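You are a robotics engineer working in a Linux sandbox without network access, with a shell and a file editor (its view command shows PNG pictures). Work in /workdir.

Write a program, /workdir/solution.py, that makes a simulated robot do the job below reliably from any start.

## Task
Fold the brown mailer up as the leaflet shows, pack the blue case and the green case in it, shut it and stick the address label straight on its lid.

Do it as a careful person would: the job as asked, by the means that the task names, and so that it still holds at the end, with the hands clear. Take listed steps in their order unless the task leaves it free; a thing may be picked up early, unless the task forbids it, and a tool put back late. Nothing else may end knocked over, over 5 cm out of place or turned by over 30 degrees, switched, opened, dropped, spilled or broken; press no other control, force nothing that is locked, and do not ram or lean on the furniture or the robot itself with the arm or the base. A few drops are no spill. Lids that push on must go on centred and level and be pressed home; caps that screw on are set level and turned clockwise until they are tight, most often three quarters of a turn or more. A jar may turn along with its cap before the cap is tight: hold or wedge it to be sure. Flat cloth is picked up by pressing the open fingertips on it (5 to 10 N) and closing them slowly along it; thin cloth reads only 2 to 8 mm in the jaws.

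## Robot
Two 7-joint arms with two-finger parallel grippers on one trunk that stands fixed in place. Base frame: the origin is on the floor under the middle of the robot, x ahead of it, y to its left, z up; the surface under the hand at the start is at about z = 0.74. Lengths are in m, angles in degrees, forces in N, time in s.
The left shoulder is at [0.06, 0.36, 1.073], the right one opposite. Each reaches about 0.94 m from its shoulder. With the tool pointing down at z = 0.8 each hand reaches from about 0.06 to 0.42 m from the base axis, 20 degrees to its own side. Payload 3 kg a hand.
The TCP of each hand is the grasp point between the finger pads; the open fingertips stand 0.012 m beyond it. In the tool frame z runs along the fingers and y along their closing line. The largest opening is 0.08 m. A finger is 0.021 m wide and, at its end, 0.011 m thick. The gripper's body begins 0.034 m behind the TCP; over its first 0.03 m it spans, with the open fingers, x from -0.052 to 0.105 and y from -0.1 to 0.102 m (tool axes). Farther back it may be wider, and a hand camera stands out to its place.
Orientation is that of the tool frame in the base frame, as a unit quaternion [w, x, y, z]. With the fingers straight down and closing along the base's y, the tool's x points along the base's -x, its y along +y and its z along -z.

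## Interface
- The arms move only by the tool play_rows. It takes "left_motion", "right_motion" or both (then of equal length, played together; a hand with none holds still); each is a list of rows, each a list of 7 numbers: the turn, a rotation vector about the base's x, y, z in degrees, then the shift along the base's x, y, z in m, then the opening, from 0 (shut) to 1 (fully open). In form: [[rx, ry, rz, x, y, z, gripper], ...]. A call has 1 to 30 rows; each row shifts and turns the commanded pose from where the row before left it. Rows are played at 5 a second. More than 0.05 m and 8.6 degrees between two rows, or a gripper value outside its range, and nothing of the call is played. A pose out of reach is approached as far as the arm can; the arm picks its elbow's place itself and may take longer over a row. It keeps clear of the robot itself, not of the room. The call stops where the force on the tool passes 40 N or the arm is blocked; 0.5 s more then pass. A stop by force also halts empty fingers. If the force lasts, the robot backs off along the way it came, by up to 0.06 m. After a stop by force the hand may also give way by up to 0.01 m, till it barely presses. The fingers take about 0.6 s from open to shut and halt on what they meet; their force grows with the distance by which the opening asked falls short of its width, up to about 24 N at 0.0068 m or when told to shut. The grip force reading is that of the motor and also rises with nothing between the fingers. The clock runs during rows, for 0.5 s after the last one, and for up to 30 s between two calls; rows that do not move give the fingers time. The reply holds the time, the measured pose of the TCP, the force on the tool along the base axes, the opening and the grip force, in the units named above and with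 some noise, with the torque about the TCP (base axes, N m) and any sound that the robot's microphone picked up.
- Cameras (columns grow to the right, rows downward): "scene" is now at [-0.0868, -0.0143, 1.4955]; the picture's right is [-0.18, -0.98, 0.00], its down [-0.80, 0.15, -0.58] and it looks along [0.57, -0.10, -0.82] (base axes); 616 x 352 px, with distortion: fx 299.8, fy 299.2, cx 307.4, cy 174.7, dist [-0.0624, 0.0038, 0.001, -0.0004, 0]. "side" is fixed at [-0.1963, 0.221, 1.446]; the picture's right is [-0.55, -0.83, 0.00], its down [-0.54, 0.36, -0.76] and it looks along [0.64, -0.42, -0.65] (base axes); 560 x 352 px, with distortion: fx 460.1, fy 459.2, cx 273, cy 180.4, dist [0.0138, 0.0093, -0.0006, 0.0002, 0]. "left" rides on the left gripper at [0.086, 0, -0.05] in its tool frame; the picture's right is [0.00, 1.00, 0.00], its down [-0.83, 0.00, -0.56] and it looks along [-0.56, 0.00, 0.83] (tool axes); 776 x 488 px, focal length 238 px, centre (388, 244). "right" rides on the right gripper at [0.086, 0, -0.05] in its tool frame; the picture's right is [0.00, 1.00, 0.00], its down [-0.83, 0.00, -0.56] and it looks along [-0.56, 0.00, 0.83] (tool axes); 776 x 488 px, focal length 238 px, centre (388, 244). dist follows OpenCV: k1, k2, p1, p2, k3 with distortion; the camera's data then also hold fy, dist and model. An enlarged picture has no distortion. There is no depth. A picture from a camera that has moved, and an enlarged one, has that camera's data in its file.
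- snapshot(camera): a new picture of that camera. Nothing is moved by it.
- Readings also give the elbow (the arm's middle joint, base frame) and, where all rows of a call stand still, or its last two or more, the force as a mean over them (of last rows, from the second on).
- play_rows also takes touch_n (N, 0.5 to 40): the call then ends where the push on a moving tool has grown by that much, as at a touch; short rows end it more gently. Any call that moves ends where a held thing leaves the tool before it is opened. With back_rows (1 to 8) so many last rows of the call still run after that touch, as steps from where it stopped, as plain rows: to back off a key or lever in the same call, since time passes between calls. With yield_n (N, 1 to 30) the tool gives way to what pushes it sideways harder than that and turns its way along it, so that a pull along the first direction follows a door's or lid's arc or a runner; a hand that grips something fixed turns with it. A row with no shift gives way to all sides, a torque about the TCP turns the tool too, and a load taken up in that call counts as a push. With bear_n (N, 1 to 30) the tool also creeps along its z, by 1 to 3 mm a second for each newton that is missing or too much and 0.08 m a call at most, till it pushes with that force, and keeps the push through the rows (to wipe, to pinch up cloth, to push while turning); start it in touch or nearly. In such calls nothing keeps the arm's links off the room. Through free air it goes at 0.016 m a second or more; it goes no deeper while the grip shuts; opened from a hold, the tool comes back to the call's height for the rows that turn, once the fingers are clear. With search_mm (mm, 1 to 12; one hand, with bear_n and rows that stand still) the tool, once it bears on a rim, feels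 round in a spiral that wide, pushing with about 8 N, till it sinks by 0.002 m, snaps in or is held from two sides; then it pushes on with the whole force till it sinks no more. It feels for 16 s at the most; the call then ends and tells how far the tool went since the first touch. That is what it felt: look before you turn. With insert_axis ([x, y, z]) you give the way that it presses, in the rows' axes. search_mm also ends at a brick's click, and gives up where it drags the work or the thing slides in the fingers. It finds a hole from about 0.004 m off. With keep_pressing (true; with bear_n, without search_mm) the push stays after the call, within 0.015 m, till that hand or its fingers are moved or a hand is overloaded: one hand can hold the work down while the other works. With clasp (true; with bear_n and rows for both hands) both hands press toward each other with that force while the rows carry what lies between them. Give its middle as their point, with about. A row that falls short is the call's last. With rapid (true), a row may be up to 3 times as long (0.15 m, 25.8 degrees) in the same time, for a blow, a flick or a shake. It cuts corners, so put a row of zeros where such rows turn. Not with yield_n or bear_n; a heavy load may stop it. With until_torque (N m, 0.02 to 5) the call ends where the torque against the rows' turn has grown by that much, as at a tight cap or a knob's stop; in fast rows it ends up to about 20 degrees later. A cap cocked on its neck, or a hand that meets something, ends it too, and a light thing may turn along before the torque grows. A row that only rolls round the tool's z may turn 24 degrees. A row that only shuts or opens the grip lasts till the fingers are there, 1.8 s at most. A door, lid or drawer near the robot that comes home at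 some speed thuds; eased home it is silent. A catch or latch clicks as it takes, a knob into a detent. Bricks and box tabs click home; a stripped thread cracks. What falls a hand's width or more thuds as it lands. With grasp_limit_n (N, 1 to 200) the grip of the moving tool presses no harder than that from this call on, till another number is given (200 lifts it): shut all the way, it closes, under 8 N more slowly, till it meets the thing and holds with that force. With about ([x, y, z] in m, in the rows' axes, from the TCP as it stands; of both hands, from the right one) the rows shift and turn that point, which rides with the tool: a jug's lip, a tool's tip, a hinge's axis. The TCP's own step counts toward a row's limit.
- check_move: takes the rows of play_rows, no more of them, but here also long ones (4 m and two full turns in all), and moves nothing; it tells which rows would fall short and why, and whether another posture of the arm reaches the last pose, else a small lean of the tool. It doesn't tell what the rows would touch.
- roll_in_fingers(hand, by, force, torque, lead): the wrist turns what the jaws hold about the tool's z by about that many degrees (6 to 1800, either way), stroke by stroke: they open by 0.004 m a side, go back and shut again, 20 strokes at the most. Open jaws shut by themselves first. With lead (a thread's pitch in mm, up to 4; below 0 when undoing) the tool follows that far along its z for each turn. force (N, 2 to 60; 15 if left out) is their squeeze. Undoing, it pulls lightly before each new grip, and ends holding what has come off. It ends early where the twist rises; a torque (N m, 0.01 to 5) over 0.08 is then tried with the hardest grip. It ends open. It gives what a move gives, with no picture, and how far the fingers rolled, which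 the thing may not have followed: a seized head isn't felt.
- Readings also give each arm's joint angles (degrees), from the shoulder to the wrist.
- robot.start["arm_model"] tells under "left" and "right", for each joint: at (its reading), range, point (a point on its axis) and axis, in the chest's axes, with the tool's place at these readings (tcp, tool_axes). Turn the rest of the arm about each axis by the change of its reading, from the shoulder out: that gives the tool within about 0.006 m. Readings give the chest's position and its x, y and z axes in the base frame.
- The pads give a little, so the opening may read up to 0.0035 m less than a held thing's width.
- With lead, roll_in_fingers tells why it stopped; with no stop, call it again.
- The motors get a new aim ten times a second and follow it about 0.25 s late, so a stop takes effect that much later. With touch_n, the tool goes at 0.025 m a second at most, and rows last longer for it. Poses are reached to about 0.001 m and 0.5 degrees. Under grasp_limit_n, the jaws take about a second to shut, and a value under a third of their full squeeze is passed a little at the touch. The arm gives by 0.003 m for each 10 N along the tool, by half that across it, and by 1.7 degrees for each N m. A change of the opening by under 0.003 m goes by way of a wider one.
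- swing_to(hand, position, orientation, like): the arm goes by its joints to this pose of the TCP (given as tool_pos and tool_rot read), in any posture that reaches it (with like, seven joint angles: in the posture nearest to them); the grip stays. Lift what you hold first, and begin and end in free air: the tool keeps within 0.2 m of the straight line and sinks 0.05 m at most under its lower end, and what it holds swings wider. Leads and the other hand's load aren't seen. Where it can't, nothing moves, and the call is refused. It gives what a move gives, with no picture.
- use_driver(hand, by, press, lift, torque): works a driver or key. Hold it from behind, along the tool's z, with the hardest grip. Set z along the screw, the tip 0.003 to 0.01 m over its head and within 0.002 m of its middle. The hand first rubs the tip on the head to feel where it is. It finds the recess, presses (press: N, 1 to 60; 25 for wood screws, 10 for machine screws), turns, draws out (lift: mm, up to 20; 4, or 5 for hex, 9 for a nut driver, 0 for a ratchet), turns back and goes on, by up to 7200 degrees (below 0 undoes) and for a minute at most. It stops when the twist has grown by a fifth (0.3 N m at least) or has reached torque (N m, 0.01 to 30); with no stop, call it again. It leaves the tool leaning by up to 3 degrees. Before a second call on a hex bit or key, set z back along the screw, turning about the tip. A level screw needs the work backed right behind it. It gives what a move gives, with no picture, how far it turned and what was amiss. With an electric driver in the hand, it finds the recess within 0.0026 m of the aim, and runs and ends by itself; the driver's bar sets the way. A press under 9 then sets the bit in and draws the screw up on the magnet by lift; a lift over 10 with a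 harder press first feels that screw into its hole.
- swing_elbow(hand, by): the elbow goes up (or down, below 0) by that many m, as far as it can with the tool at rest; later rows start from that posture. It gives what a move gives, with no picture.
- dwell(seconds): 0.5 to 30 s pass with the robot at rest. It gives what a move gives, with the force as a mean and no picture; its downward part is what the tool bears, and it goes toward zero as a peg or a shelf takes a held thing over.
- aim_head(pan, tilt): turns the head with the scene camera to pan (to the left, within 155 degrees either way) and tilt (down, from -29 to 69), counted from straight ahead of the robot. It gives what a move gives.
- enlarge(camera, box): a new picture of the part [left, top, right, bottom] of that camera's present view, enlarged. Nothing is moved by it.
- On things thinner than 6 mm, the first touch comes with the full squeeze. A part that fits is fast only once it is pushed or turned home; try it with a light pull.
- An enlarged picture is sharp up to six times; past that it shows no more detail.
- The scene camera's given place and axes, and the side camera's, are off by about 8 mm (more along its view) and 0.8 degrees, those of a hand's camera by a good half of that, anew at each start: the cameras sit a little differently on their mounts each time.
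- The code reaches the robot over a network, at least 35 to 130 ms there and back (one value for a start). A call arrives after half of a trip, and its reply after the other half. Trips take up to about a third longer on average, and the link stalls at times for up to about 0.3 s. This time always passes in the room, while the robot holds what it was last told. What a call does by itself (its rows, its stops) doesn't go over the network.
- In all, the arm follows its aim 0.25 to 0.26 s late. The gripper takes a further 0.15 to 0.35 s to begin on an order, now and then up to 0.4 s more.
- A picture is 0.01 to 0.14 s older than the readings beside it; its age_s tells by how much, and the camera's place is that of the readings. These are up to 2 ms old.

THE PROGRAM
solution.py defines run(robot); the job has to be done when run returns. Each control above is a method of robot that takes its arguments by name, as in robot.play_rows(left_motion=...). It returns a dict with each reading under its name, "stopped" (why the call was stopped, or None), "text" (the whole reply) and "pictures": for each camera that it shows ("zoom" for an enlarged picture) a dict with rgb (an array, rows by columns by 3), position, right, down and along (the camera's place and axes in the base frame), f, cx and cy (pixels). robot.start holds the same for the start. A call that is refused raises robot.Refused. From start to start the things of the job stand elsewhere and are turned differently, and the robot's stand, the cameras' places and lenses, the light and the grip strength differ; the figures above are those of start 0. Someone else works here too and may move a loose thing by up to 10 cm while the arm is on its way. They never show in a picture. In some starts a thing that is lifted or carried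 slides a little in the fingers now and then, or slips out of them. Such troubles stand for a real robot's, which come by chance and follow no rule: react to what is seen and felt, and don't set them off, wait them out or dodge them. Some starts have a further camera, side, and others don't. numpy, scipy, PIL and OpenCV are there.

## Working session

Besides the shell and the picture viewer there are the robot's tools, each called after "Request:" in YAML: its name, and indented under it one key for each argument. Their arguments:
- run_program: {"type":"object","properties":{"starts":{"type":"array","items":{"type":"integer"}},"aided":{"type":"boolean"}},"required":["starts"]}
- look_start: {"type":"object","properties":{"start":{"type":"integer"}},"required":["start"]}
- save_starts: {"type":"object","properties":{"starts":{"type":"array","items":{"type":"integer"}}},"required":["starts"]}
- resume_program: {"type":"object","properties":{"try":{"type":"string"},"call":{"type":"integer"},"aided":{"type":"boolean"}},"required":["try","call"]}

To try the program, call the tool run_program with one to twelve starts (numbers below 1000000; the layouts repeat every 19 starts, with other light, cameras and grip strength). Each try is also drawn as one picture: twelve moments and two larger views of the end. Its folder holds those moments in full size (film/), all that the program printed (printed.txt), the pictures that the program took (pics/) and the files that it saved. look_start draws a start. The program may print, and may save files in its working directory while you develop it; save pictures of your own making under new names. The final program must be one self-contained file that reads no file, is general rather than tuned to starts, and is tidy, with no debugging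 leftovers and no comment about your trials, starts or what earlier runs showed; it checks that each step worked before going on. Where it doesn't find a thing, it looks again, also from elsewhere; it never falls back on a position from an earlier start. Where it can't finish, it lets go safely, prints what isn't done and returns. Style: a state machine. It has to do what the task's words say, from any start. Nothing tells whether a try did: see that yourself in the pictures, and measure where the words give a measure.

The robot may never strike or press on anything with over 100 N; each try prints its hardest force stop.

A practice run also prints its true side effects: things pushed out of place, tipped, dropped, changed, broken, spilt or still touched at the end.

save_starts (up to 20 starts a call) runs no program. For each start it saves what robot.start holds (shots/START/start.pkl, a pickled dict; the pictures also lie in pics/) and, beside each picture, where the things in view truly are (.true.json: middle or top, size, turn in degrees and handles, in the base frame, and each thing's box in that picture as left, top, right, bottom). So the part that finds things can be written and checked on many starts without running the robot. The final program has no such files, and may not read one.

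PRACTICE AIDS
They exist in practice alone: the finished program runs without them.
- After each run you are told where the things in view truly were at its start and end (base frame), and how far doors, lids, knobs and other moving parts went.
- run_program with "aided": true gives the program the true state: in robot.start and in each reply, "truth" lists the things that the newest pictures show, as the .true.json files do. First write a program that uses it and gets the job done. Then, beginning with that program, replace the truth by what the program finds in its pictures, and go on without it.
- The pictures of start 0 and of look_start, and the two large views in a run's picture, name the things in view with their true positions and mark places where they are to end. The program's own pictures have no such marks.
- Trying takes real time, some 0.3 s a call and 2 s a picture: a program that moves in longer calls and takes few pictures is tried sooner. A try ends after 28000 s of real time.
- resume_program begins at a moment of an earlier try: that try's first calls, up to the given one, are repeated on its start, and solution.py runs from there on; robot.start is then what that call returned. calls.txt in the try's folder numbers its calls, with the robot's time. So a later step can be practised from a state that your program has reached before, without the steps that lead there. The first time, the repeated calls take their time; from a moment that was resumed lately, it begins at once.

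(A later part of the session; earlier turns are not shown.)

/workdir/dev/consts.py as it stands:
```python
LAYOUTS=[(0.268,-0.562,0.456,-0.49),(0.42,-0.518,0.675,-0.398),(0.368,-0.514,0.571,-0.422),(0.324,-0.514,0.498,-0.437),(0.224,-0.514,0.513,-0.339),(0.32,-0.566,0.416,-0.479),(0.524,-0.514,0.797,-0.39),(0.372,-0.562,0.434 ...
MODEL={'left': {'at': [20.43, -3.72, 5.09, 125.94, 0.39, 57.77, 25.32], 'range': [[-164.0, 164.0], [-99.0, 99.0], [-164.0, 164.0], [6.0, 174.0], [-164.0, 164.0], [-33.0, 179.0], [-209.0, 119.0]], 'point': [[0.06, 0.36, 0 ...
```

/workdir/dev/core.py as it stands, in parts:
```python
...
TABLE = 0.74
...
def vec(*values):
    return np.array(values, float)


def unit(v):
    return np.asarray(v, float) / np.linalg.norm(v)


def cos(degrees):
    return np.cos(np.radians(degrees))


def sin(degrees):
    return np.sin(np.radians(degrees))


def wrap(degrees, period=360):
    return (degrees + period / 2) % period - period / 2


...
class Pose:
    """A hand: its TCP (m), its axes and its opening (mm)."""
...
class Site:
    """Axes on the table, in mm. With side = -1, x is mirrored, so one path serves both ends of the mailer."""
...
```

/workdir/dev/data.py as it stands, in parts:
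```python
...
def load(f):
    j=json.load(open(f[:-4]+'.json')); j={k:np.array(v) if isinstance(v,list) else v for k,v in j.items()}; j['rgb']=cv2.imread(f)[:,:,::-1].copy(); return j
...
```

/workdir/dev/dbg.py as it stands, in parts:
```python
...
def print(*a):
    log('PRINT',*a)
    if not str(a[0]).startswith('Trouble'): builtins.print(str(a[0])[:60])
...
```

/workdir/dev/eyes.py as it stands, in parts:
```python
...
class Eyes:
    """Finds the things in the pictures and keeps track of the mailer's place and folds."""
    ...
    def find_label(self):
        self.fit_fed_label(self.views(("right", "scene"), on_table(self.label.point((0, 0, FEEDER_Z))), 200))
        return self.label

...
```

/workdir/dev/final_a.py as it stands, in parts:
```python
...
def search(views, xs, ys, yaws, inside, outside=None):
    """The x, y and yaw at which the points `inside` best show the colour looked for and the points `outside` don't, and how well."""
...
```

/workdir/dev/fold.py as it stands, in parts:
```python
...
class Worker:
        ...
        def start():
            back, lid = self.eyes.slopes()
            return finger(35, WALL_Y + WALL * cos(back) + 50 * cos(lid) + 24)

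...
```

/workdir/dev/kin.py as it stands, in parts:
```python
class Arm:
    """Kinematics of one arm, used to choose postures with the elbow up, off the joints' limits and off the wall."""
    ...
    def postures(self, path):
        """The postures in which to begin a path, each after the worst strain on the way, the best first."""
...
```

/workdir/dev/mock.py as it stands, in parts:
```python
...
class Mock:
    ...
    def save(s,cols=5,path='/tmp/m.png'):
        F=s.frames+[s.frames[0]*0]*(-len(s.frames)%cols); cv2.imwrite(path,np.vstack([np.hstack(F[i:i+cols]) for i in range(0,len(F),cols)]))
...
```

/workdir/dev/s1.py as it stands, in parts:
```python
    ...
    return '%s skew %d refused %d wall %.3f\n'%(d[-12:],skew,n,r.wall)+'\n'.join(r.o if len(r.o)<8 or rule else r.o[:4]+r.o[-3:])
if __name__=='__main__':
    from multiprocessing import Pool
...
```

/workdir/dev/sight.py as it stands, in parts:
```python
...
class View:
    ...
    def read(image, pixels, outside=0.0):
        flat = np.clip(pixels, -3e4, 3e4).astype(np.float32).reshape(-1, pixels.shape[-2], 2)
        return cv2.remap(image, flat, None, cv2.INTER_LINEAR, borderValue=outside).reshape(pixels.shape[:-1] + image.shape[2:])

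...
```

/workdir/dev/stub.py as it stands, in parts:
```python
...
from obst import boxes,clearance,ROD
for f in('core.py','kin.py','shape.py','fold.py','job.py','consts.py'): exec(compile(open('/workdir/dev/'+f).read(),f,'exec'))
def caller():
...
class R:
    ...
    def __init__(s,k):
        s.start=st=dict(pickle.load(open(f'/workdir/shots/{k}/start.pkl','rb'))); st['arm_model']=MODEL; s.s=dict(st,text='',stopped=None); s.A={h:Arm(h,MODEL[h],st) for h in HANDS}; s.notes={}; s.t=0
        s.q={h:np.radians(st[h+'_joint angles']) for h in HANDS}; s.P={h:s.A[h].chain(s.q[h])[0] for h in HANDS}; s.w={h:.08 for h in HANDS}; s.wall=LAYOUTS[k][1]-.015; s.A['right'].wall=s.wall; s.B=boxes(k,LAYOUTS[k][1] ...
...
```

View /tmp/m.png

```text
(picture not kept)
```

```bash
cd /workdir/dev; sed -n 150,330p sight.py; grep -h "PRINT label" /workdir/runs/0{70,77,79}_start*/log.txt | awk 'NR%2==0' | tr '\n' ';' | sed 's/PRINT label//g'
```

```text
        self.axes = given @ Rotation.from_rotvec(error[3:], degrees=True).as_matrix()

    def inward(self, points):
        return (points - self.position) @ self.axes

    def pixels(self, inward):
        depth = inward[..., 2:]
        return np.where(depth > self.NEAR / 2, inward[..., :2] * self.f / np.maximum(depth, 1) + self.centre, -1e4)

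    @staticmethod
    def read(image, pixels, outside=0.0):
        flat = np.clip(pixels, -3e4, 3e4).astype(np.float32).reshape(-1, pixels.shape[-2], 2)
        return cv2.remap(image, flat, None, cv2.INTER_LINEAR, borderValue=outside).reshape(pixels.shape[:-1] + image.shape[2:])

    def at(self, image, points, outside=0.0):
        return self.read(image, self.pixels(self.inward(points)), outside)

    def fill(self, image, solid, value):
        inward = self.inward(solid)
        ahead = inward[:, 2] > self.NEAR
        if not ahead.any():
            return
        if not ahead.all():
            a, b = inward[ahead, None], inward[~ahead]
            inward = np.vstack([a[:, 0], (a + (b - a) * (a[..., 2:] - self.NEAR) / (a - b)[..., 2:]).reshape(-1, 3)])
        pixels = inward[:, :2] * self.f / inward[:, 2:] + self.centre
        if (pixels.max(0) > 0).all() and (pixels.min(0) < self.size).all():
            cv2.fillConvexPoly(image, cv2.convexHull((pixels * 8).astype(np.int32)), float(value), shift=3)

    def silhouette(self, solids):
        mask = np.zeros(self.size[::-1], np.uint8)
        for solid in solids:
            self.fill(mask, solid, 1)
        return mask

    def look_for(self, shade, scale):
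        """What the robot may hide is no evidence against a thing."""
        self.shade = shade
        evidence = np.tanh(shade / scale)
        self.evidence = np.where(self.robot_depth < 1e4, np.maximum(evidence, 0), evidence)

    def support(self, solids):
        """By how many pixels the picture speaks for these solids."""
        mask = self.silhouette(solids)
        return cv2.mean(self.evidence, mask)[0] * cv2.countNonZero(mask)

    def misses(self, solids, points, directions, reach):
        """Seeks the thing's rim in the picture, within `reach` mm of each point on the solids' silhouette.

        Returns the points in sight, their way to the rim in mm (NaN without one), its uncertainty, and its direction in the camera's axes.
        """
        inward = self.inward(points)
        pixels, rays = self.pixels(inward), inward / np.maximum(inward[:, 2:], 1)
        ways = np.cross(rays, directions @ self.axes)
        lengths = np.linalg.norm(ways[:, :2], axis=1)
        normals = ways[:, :2] / (lengths[:, None] + 1e-9)
        mask = self.silhouette(solids).astype(np.float32)
        before, behind = (self.read(mask, pixels + normals * side, 0.5) for side in (1.6, -1.6))
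        chosen = np.flatnonzero((abs(before - behind) > 0.8) & (lengths > 0.2) & (inward[:, 2] > 20))
        if not chosen.size:
            return chosen, vec(), vec(), np.zeros((0, 3))
        sign = np.sign(behind - before)[chosen, None]
        normals, ways, depth = normals[chosen] * sign, ways[chosen] * sign, inward[chosen, 2]
        pixel = depth / self.f * lengths[chosen] / np.linalg.norm(ways, axis=1)
        parts = np.linspace(-1, 1, 41)
        span = np.maximum(reach / pixel, 3)[:, None, None]
        line = pixels[chosen, None] + normals[:, None] * span * parts[:, None]
        step = normals[:, None] * np.maximum(span / 20, 1.3)
        crossing = (self.read(self.evidence, line - 1.5 * step) > 0.15) & (self.read(self.evidence, line + 1.5 * step) < 0.01)
        contrast = (self.read(self.shade, line - step) - self.read(self.shade, line + step)) * crossing * np.exp(-parts ** 2)
        best = np.arange(len(chosen)), contrast.argmax(1)
        rim = (line + 1.5 * step)[best]
        found = (contrast[best] > 0) & (self.read(self.shade, rim) < 0)
        free = self.read(self.robot_depth, np.where(found[:, None], rim, pixels[chosen])) > depth + 5
        misses = np.where(found, parts[best[1]] * span.ravel() * pixel, np.nan)
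        return chosen[free], misses[free], np.hypot(0.7, 0.7 * pixel[free]), (ways / np.linalg.norm(ways, axis=1)[:, None])[free]


@dataclass
class Fit:
    state: np.ndarray
    errors: np.ndarray      # of the cameras
    covariance: np.ndarray  # of the state and the errors
    matched: float          # the share of the rim in sight that is where the state puts it


class Cameras:
    """Fits models to pictures, and learns from the fits how each camera sits on its mount."""

    NAMES = ("left", "right", "scene")
    SPREAD = vec(*[4, 4, 9, 0.35, 0.35, 0.35] * 2, 7, 7, 20, 0.7, 0.7, 0.7)
    SHARE = 0.08  # neighbouring points of a rim are not independent

    def __init__(self):
        self.errors, self.covariance = np.zeros(18), np.diag(self.SPREAD ** 2)

    def columns(self, camera):
        return 6 * self.NAMES.index(camera) + np.arange(6)

    def fit(self, views, model, state, spread, reaches=(24, 16, 12, 8, 5, 3.5, 3)):
        """Refines a state, which is expected to be right within `spread`."""
        size = len(state)
        prior = guess = np.r_[state, self.errors]
        known = block_diag(np.diag(1 / spread ** 2), np.linalg.inv(self.covariance))
        for reach in reaches:
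            solids, (points, directions, motion) = model.solids(guess[:size]), model.outline(guess[:size])
            rows = []
            for view in views:
                columns = size + self.columns(view.camera)
                view.correct(guess[columns])
                found, misses, noise, ways = view.misses(solids, points, directions, reach)
                slopes = np.zeros((len(found), len(guess)))
                slopes[:, :size] = np.einsum("nki,ni->nk", motion[found], ways @ view.axes.T)
                slopes[:, columns] = -np.hstack([ways, np.radians(np.cross(view.inward(points[found]), ways))])
                rows.append((slopes, misses, noise))
            slopes, misses, noise = map(np.concatenate, zip(*rows))
            matched = np.sum(abs(misses) < 1 + 1.5 * noise) / (len(misses) + 10)
            slopes, misses, noise = (values[np.isfinite(misses)] for values in (slopes, misses, noise))
            step = np.zeros(len(guess))
            for width in (reach / 2, reach / 4, reach / 6):
                weights = self.SHARE / (noise ** 2 + (reach / 8) ** 2) / (1 + (misses - slopes @ step) ** 2 / (width ** 2 + noise ** 2))
                information = known + slopes.T * weights @ slopes
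                step = np.linalg.solve(information, slopes.T @ (weights * misses) + known @ (prior - guess))
            guess = guess + step
        self.correct(views)
        return Fit(guess[:size], guess[size:], np.linalg.inv(information), matched)

    def correct(self, views):
        for view in views:
            view.correct(self.errors[self.columns(view.camera)])

    def learn(self, fit):
        self.errors, self.covariance = fit.errors, fit.covariance[-18:, -18:] + np.diag((self.SPREAD / 60) ** 2)


def search(views, xs, ys, yaws, inside, outside=None):
    """The x, y and yaw at which the points `inside` best show the colour looked for and the points `outside` don't, and how well."""
    places = block(xs, ys, [0]).astype(np.float32)[:, None]

    def score(points, yaw):
        turned = (points @ turn(UP, yaw).T).astype(np.float32)
        return sum(view.at(view.evidence, places + turned).mean(1) for view in views) / len(views)

    scores = np.array([score(inside, yaw) - (0 if outside is None else score(outside, yaw)) for yaw in yaws])
    yaw, place = np.unravel_index(scores.argmax(), scores.shape)
    return vec(*places[place, 0, :2], yaws[yaw]), scores.max()
 [18.5 -2.1] 0.0 rise -2.3; [16.9 -1.5] -0.0 rise -1.9; [18.4 -4.4] -0.4 rise -1.1; [16.  -2.1] -0.9 rise -2.2; [15.7 -1.3] 0.2 rise -2.4; [17.5 -4.5] -0.5 rise -2.0; [18.  -0.7] 0.7 rise -3.3; [19.3 -2.8] -0.2 rise -2.3; [19.  -4.2] -0.0 rise -1.8; [18.9 -3.3] 0.0 rise -1.5; [18.7 -0.7] -0.4 rise -3.8; [21.2 -0.7] -0.6 rise -2.1; [24.2 -1.9] 0.4 rise -2.2; [20.6 -3.2] 0.3 rise -1.5; [17.7  0.2] -0.3 rise -2.2; [15.9 -1.5] 0.1 rise -1.8; [18.9 -4.1] -1.0 rise -2.4; [17.4 -0.6] 1.0 rise -3.0; [13.7 -3. ] -0.4 rise -2.5; [18.8 -1. ] 0.3 rise -3.2; [19.5 -3.3] -0.5 rise -1.9; [19.2 -3. ] -0.1 rise -1.9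; [22.9 -1.1] 0.7 rise -1.2; [18.9 -1.4] 0.4 rise -2.2; [19.4 -0.8] 0.2 rise -2.1; [20.7 -4.5] -0.3 rise -2.9; [18.6 -3.5] -0.6 rise -3.0; [20.3 -0.2] 0.0 rise -2.5; [18.6 -2.5] 0.1 rise -1.6; [19.2 -3.4] -0.6 rise -3.1; [17.8 -1.9] -0.3 rise -1.9;
```

```bash
cd /workdir/runs; cat 082_start137/pics/819_right.json; echo; python - <<'E'
import glob,re,json,numpy as np
from PIL import Image,ImageDraw
T={136:(.498,-.437,-54),137:(.513,-.339,-90),138:(.416,-.479,-68),139:(.797,-.39,-119),140:(.434,-.477,-69),141:(.65,-.473,-63),142:(.549,-.439,-118),143:(.64,-.358,-119),144:(.561,-.443,-69),145:(.625,-.434,-60),146:(.661,-.47,-90),147:(.551,-.466,-80)}
W=Image.new('RGB',(12*150,3*330))
for i,s in enumerate(T):
    fs=sorted(glob.glob(f'082_start{s}/pics/*_right.png'),key=lambda f:int(re.search(r'pics/(\d+)_',f)[1]))
    j=json.load(open(fs[-8].replace('.png','.json')))
    y=np.array(j['right']); d=np.array(j['down']); a=np.array(j['along'])
    x=-.83*d-.56*a; z=-.56*d+.83*a
    p=np.array(j['position'])-.086*x+.05*z
    tip=p+.012*z-y*.03
    tip2=p+.012*z+y*.03
    X,Y,yaw=T[s]; c,sn=np.cos(np.radians(yaw)),np.sin(np.radians(yaw)); R=np.array([[c,-sn,0],[sn,c,0],[0,0,1]])
    t=min((tip,tip2),key=lambda t:t[2])+.03*z
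    print(s,((t-[X,Y,.815])@R*1000).round(1),(z@R).round(2),(x@R).round(2))
    for k,f in enumerate(fs[-7:-4]):
        im=Image.open(f).convert('RGB').crop((388-37,140,388+38,420)).resize((150,330),Image.LANCZOS)
        ImageDraw.Draw(im).text((4,4),'%d %s'%(s,f.split('/')[-1][:4]),fill=(255,255,0))
        W.paste(im,(i*150,k*330))
W.save('/tmp/m.png')
E
```

```text
{"position": [0.4717, -0.2389, 0.8858], "right": [0.8644, -0.0043, 0.5027], "down": [-0.3538, -0.7157, 0.6022], "along": [0.3572, -0.6984, -0.6201], "f": 237.6, "cx": 388.0, "cy": 244.0, "age_s": 0.044}
136 [ -1.6 -32.4  -6.1] [ 0.18  0.49 -0.85] [-0.98  0.09 -0.15]
137 [  0.9 -29.8  -9.5] [ 0.18  0.49 -0.85] [-0.99  0.09 -0.15]
138 [  1.6 -30.5  -7.1] [ 0.18  0.49 -0.85] [-0.98  0.1  -0.15]
139 [  1.  -32.2  -8.1] [ 0.01  0.5  -0.87] [-1.    0.   -0.01]
140 [  1.4 -31.4  -8.4] [ 0.19  0.49 -0.85] [-0.98  0.11 -0.16]
141 [ -0.6 -29.4  -5.6] [ 0.18  0.49 -0.85] [-0.99  0.09 -0.15]
142 [ -1.8 -29.8  -6. ] [ 0.17  0.5  -0.85] [-0.99  0.08 -0.15]
143 [ -2.  -28.3  -3.6] [ 0.01  0.5  -0.87] [-1.    0.01 -0.01]
144 [  1.1 -32.9  -7.2] [ 0.18  0.49 -0.85] [-0.99  0.09 -0.15]
145 [ -0.3 -33.1  -6.7] [ 0.34  0.47 -0.81] [-0.94  0.17 -0.3 ]
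146 [  0.1 -33.   -6.5] [ 0.    0.5  -0.87] [-1.  0. -0.]
147 [  0.6 -31.2  -6.5] [ 0.01  0.5  -0.87] [-1.    0.01  0.  ]
```

View /tmp/m.png

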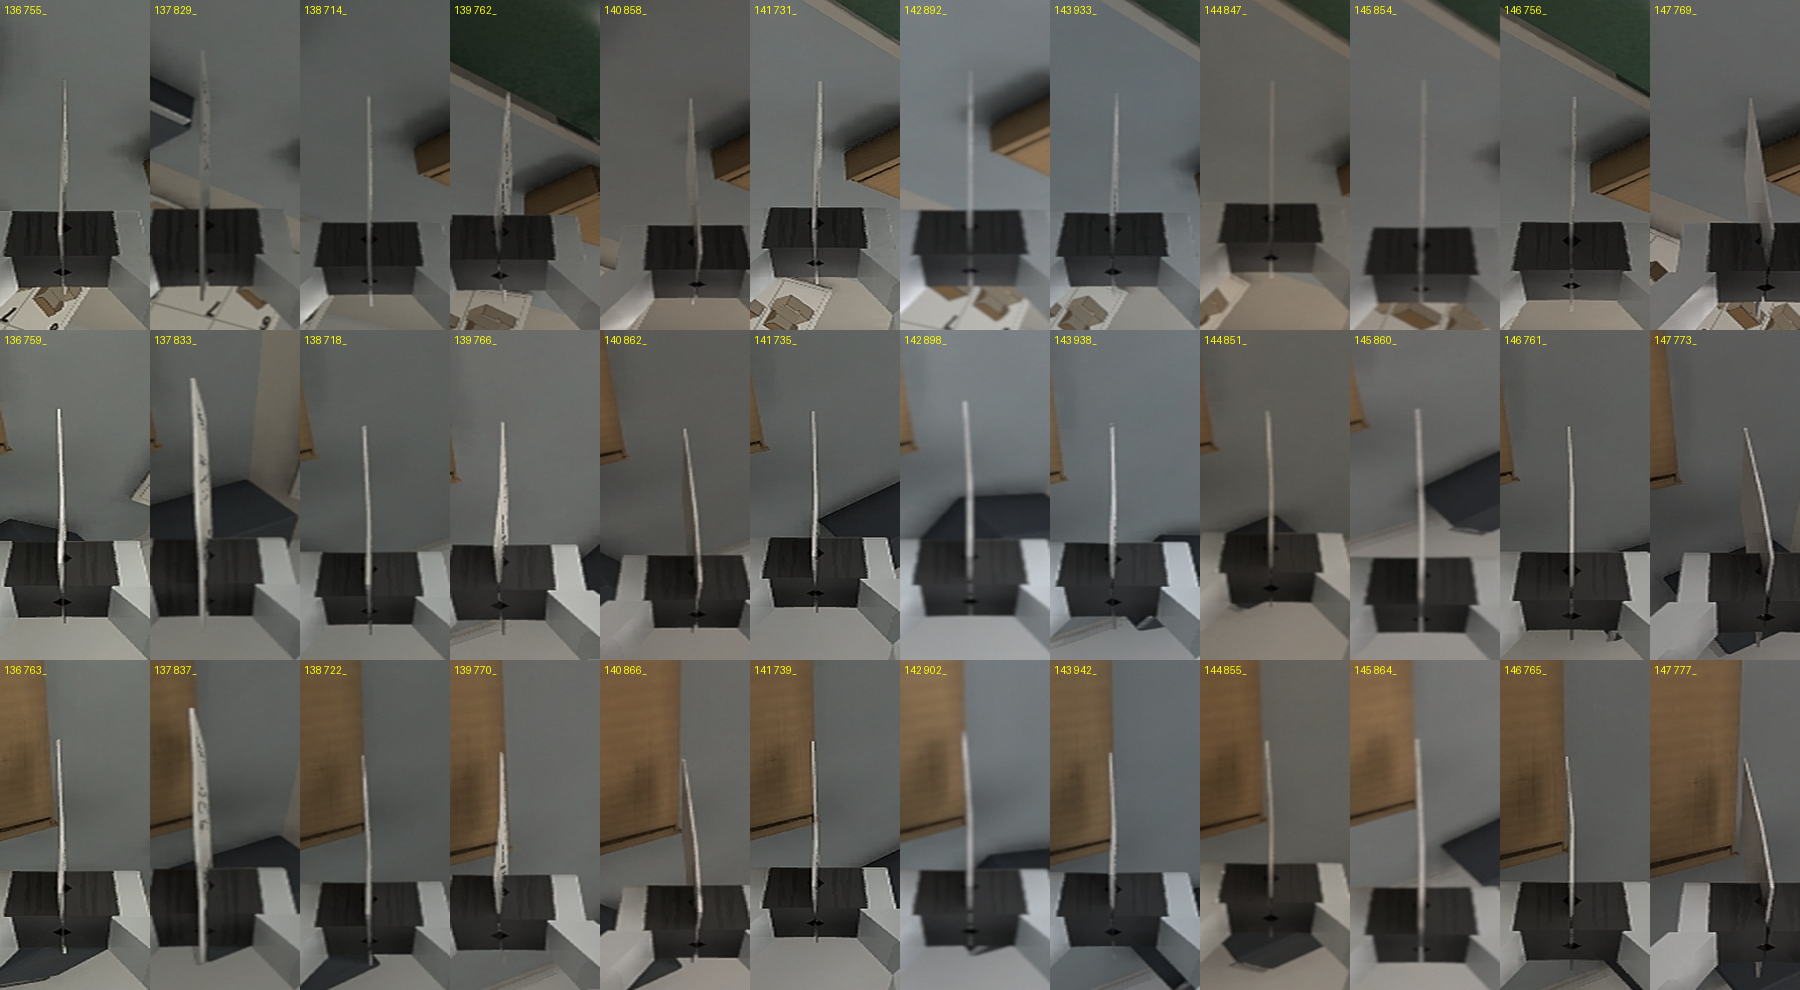

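```bash
cd /workdir/dev; cat > rl.py <<'E'
import pickle,json,sys,glob,re
from PIL import Image
for f in('core.py','kin.py','shape.py','sight.py','eyes.py','fold.py','consts.py'): exec(compile(open(f).read(),f,'exec'))
np.set_printoptions(precision=1,suppress=True)
T={136:(.498,-.437,-54),137:(.513,-.339,-90),138:(.416,-.479,-68),139:(.797,-.39,-119),140:(.434,-.477,-69),141:(.65,-.473,-63),142:(.549,-.439,-118),143:(.64,-.358,-119),144:(.561,-.443,-69),145:(.625,-.434,-60),146:(.661,-.47,-90),147:(.551,-.466,-80)}
def pic(f):
    j=json.load(open(f.replace('.png','.json'))); j['rgb']=np.array(Image.open(f).convert('RGB')); return j
def tool(j):
    y=vec(*j['right']); d=vec(*j['down']); a=vec(*j['along']); x=unit(-.83*d-.56*a); z=unit(-.56*d+.83*a)
    return Pose(vec(*j['position'])-.086*x+.05*z,Rotation.from_matrix(np.column_stack([x,y,z])).as_matrix(),60)
class H:
    def __init__(s,k,P,w):
        st=pickle.load(open(f'/workdir/shots/{k}/start.pkl','rb')); s.arms={'right':Arm('right',MODEL['right'],st)}; s.arms['right'].wall=LAYOUTS[k][1]-.015; s.P=P; s.w=w; s.q=s.arms['right'].postures([P])[0][1]
    def measured(s,h): return s.P
    def width(s,h): return s.w
    def joints(s,h): return s.q
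def files(s,c): return sorted(glob.glob(f'/workdir/runs/082_start{s}/pics/*_{c}.png'),key=lambda f:int(re.search(r'pics/(\d+)_',f)[1]))
if __name__=='__main__':
  for s in T:
    out=[]
    for i in(-9,-8):
        f=files(s,'right')[i]; n=int(re.search(r'pics/(\d+)_',f)[1]); P={'right':pic(f),'scene':pic(f.replace('%d_right'%n,'%d_zoom'%(n+1)))}
        E=Eyes(None,H(s%19,tool(P['right']),60)); E.mat=vec(*LAYOUTS[s%19][:2])*1000; E.picture=lambda c,a,r:P[c]; E.label=Site(vec(*T[s][:2],TABLE),T[s][2])
        try: L=E.find_label(); out.append('%s %.1f'%((L.origin[:2]-T[s][:2])*1000,wrap(L.yaw-T[s][2])))
        except Lost: out.append('lost')
    print(s,out)
E
time python rl.py
```

```text
136 ['[-5.8  2.8] 0.5', '[-3.8  3.1] 0.6']
137 ['[-2.4  2. ] 0.0', '[-2.4  2.6] -0.0']
138 ['[-1.1 -4.2] -0.3', '[ 0.6 -4. ] -0.1']
139 ['[-3.8  3.1] 0.1', '[-3.9  2.7] -0.1']
140 ['[ 7.2 -6.5] -0.5', '[ 5.6 -5.7] -0.1']
141 ['[1.2 0.4] 0.3', '[1.6 0.8] 0.4']
142 ['[0.2 4.7] -0.0', '[0.1 2.9] -0.1']
143 ['[-0.8  1.6] -0.2', '[0.6 1.1] -0.2']
144 ['[2.5 2. ] -0.2', 'lost']
145 ['[ 1.9 -2. ] -0.0', '[ 3.1 -5.4] 0.1']
146 ['[-0.1  1.1] -0.1', '[ 0.5 -0.2] -0.3']
147 ['[ 5.2 -1.7] 0.1', '[ 6.3 -2.3] 0.1']
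real	0m28.670s
user	0m24.029s
sys	0m6.010s
```

```bash
cd /workdir/runs; python - <<'E'
import glob,re
from PIL import Image,ImageDraw
W=Image.new('RGB',(4*440,3*260))
for i,s in enumerate(range(136,148)):
    fs=sorted(glob.glob(f'082_start{s}/pics/*_zoom.png'),key=lambda f:int(re.search(r'pics/(\d+)_',f)[1]))
    im=Image.open(fs[-7]).convert('RGB'); print(im.size,end=' '); im=im.resize((440,260),Image.LANCZOS)
    ImageDraw.Draw(im).text((4,4),str(s),fill=(255,255,0)); W.paste(im,(i%4*440,i//4*260))
W.save('/tmp/m.png')
E
cat /workdir/dev/e54.py; cat /workdir/dev/e50.py
```

```text
(616, 353) (616, 353) (616, 353) (616, 353) (616, 353) (616, 353) (616, 353) (616, 353) (616, 353) (616, 353) (616, 353) (616, 353) def tweak(job):
    job.attempt=1; job.survey(); E=job.eyes; R=job.right; H=job.hands
    g=job.bench.ends['left']; E.site=Site(g.origin+vec(.012,0,0),-88); E.angles['back wall']=90
    b=(-3,-1.5,0,1.5,3)[int(abs(job.robot.start['left_tool_pos'][0])*1e4)%5]
    def find():
        L=E.find_label(); T=[t for t in D.T if t['name']=='address label']
        return Site(L.point((0,b+(L.local(vec(*T[0]['centre']))[1] if T else 0),0)),L.yaw)
    try: R.take_label(find)
    except Trouble as e: print('TROUBLE %s'%e)
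    T=[t for t in job.robot.snapshot(camera='right')['truth'] if t['name']=='address label']; m=H.measured('right')
    print('b%.1f sk%d w%.1f %s'%(b,R.skew,R.width,[((vec(*t['centre'])-m.p)@m.R*1000) for t in T]))
    return False
D.PEEK={'tip_lid':'bw lid tuck','tuck_in':'fw bw lid tuck','press_lid':'fw bw lid tuck'}
```

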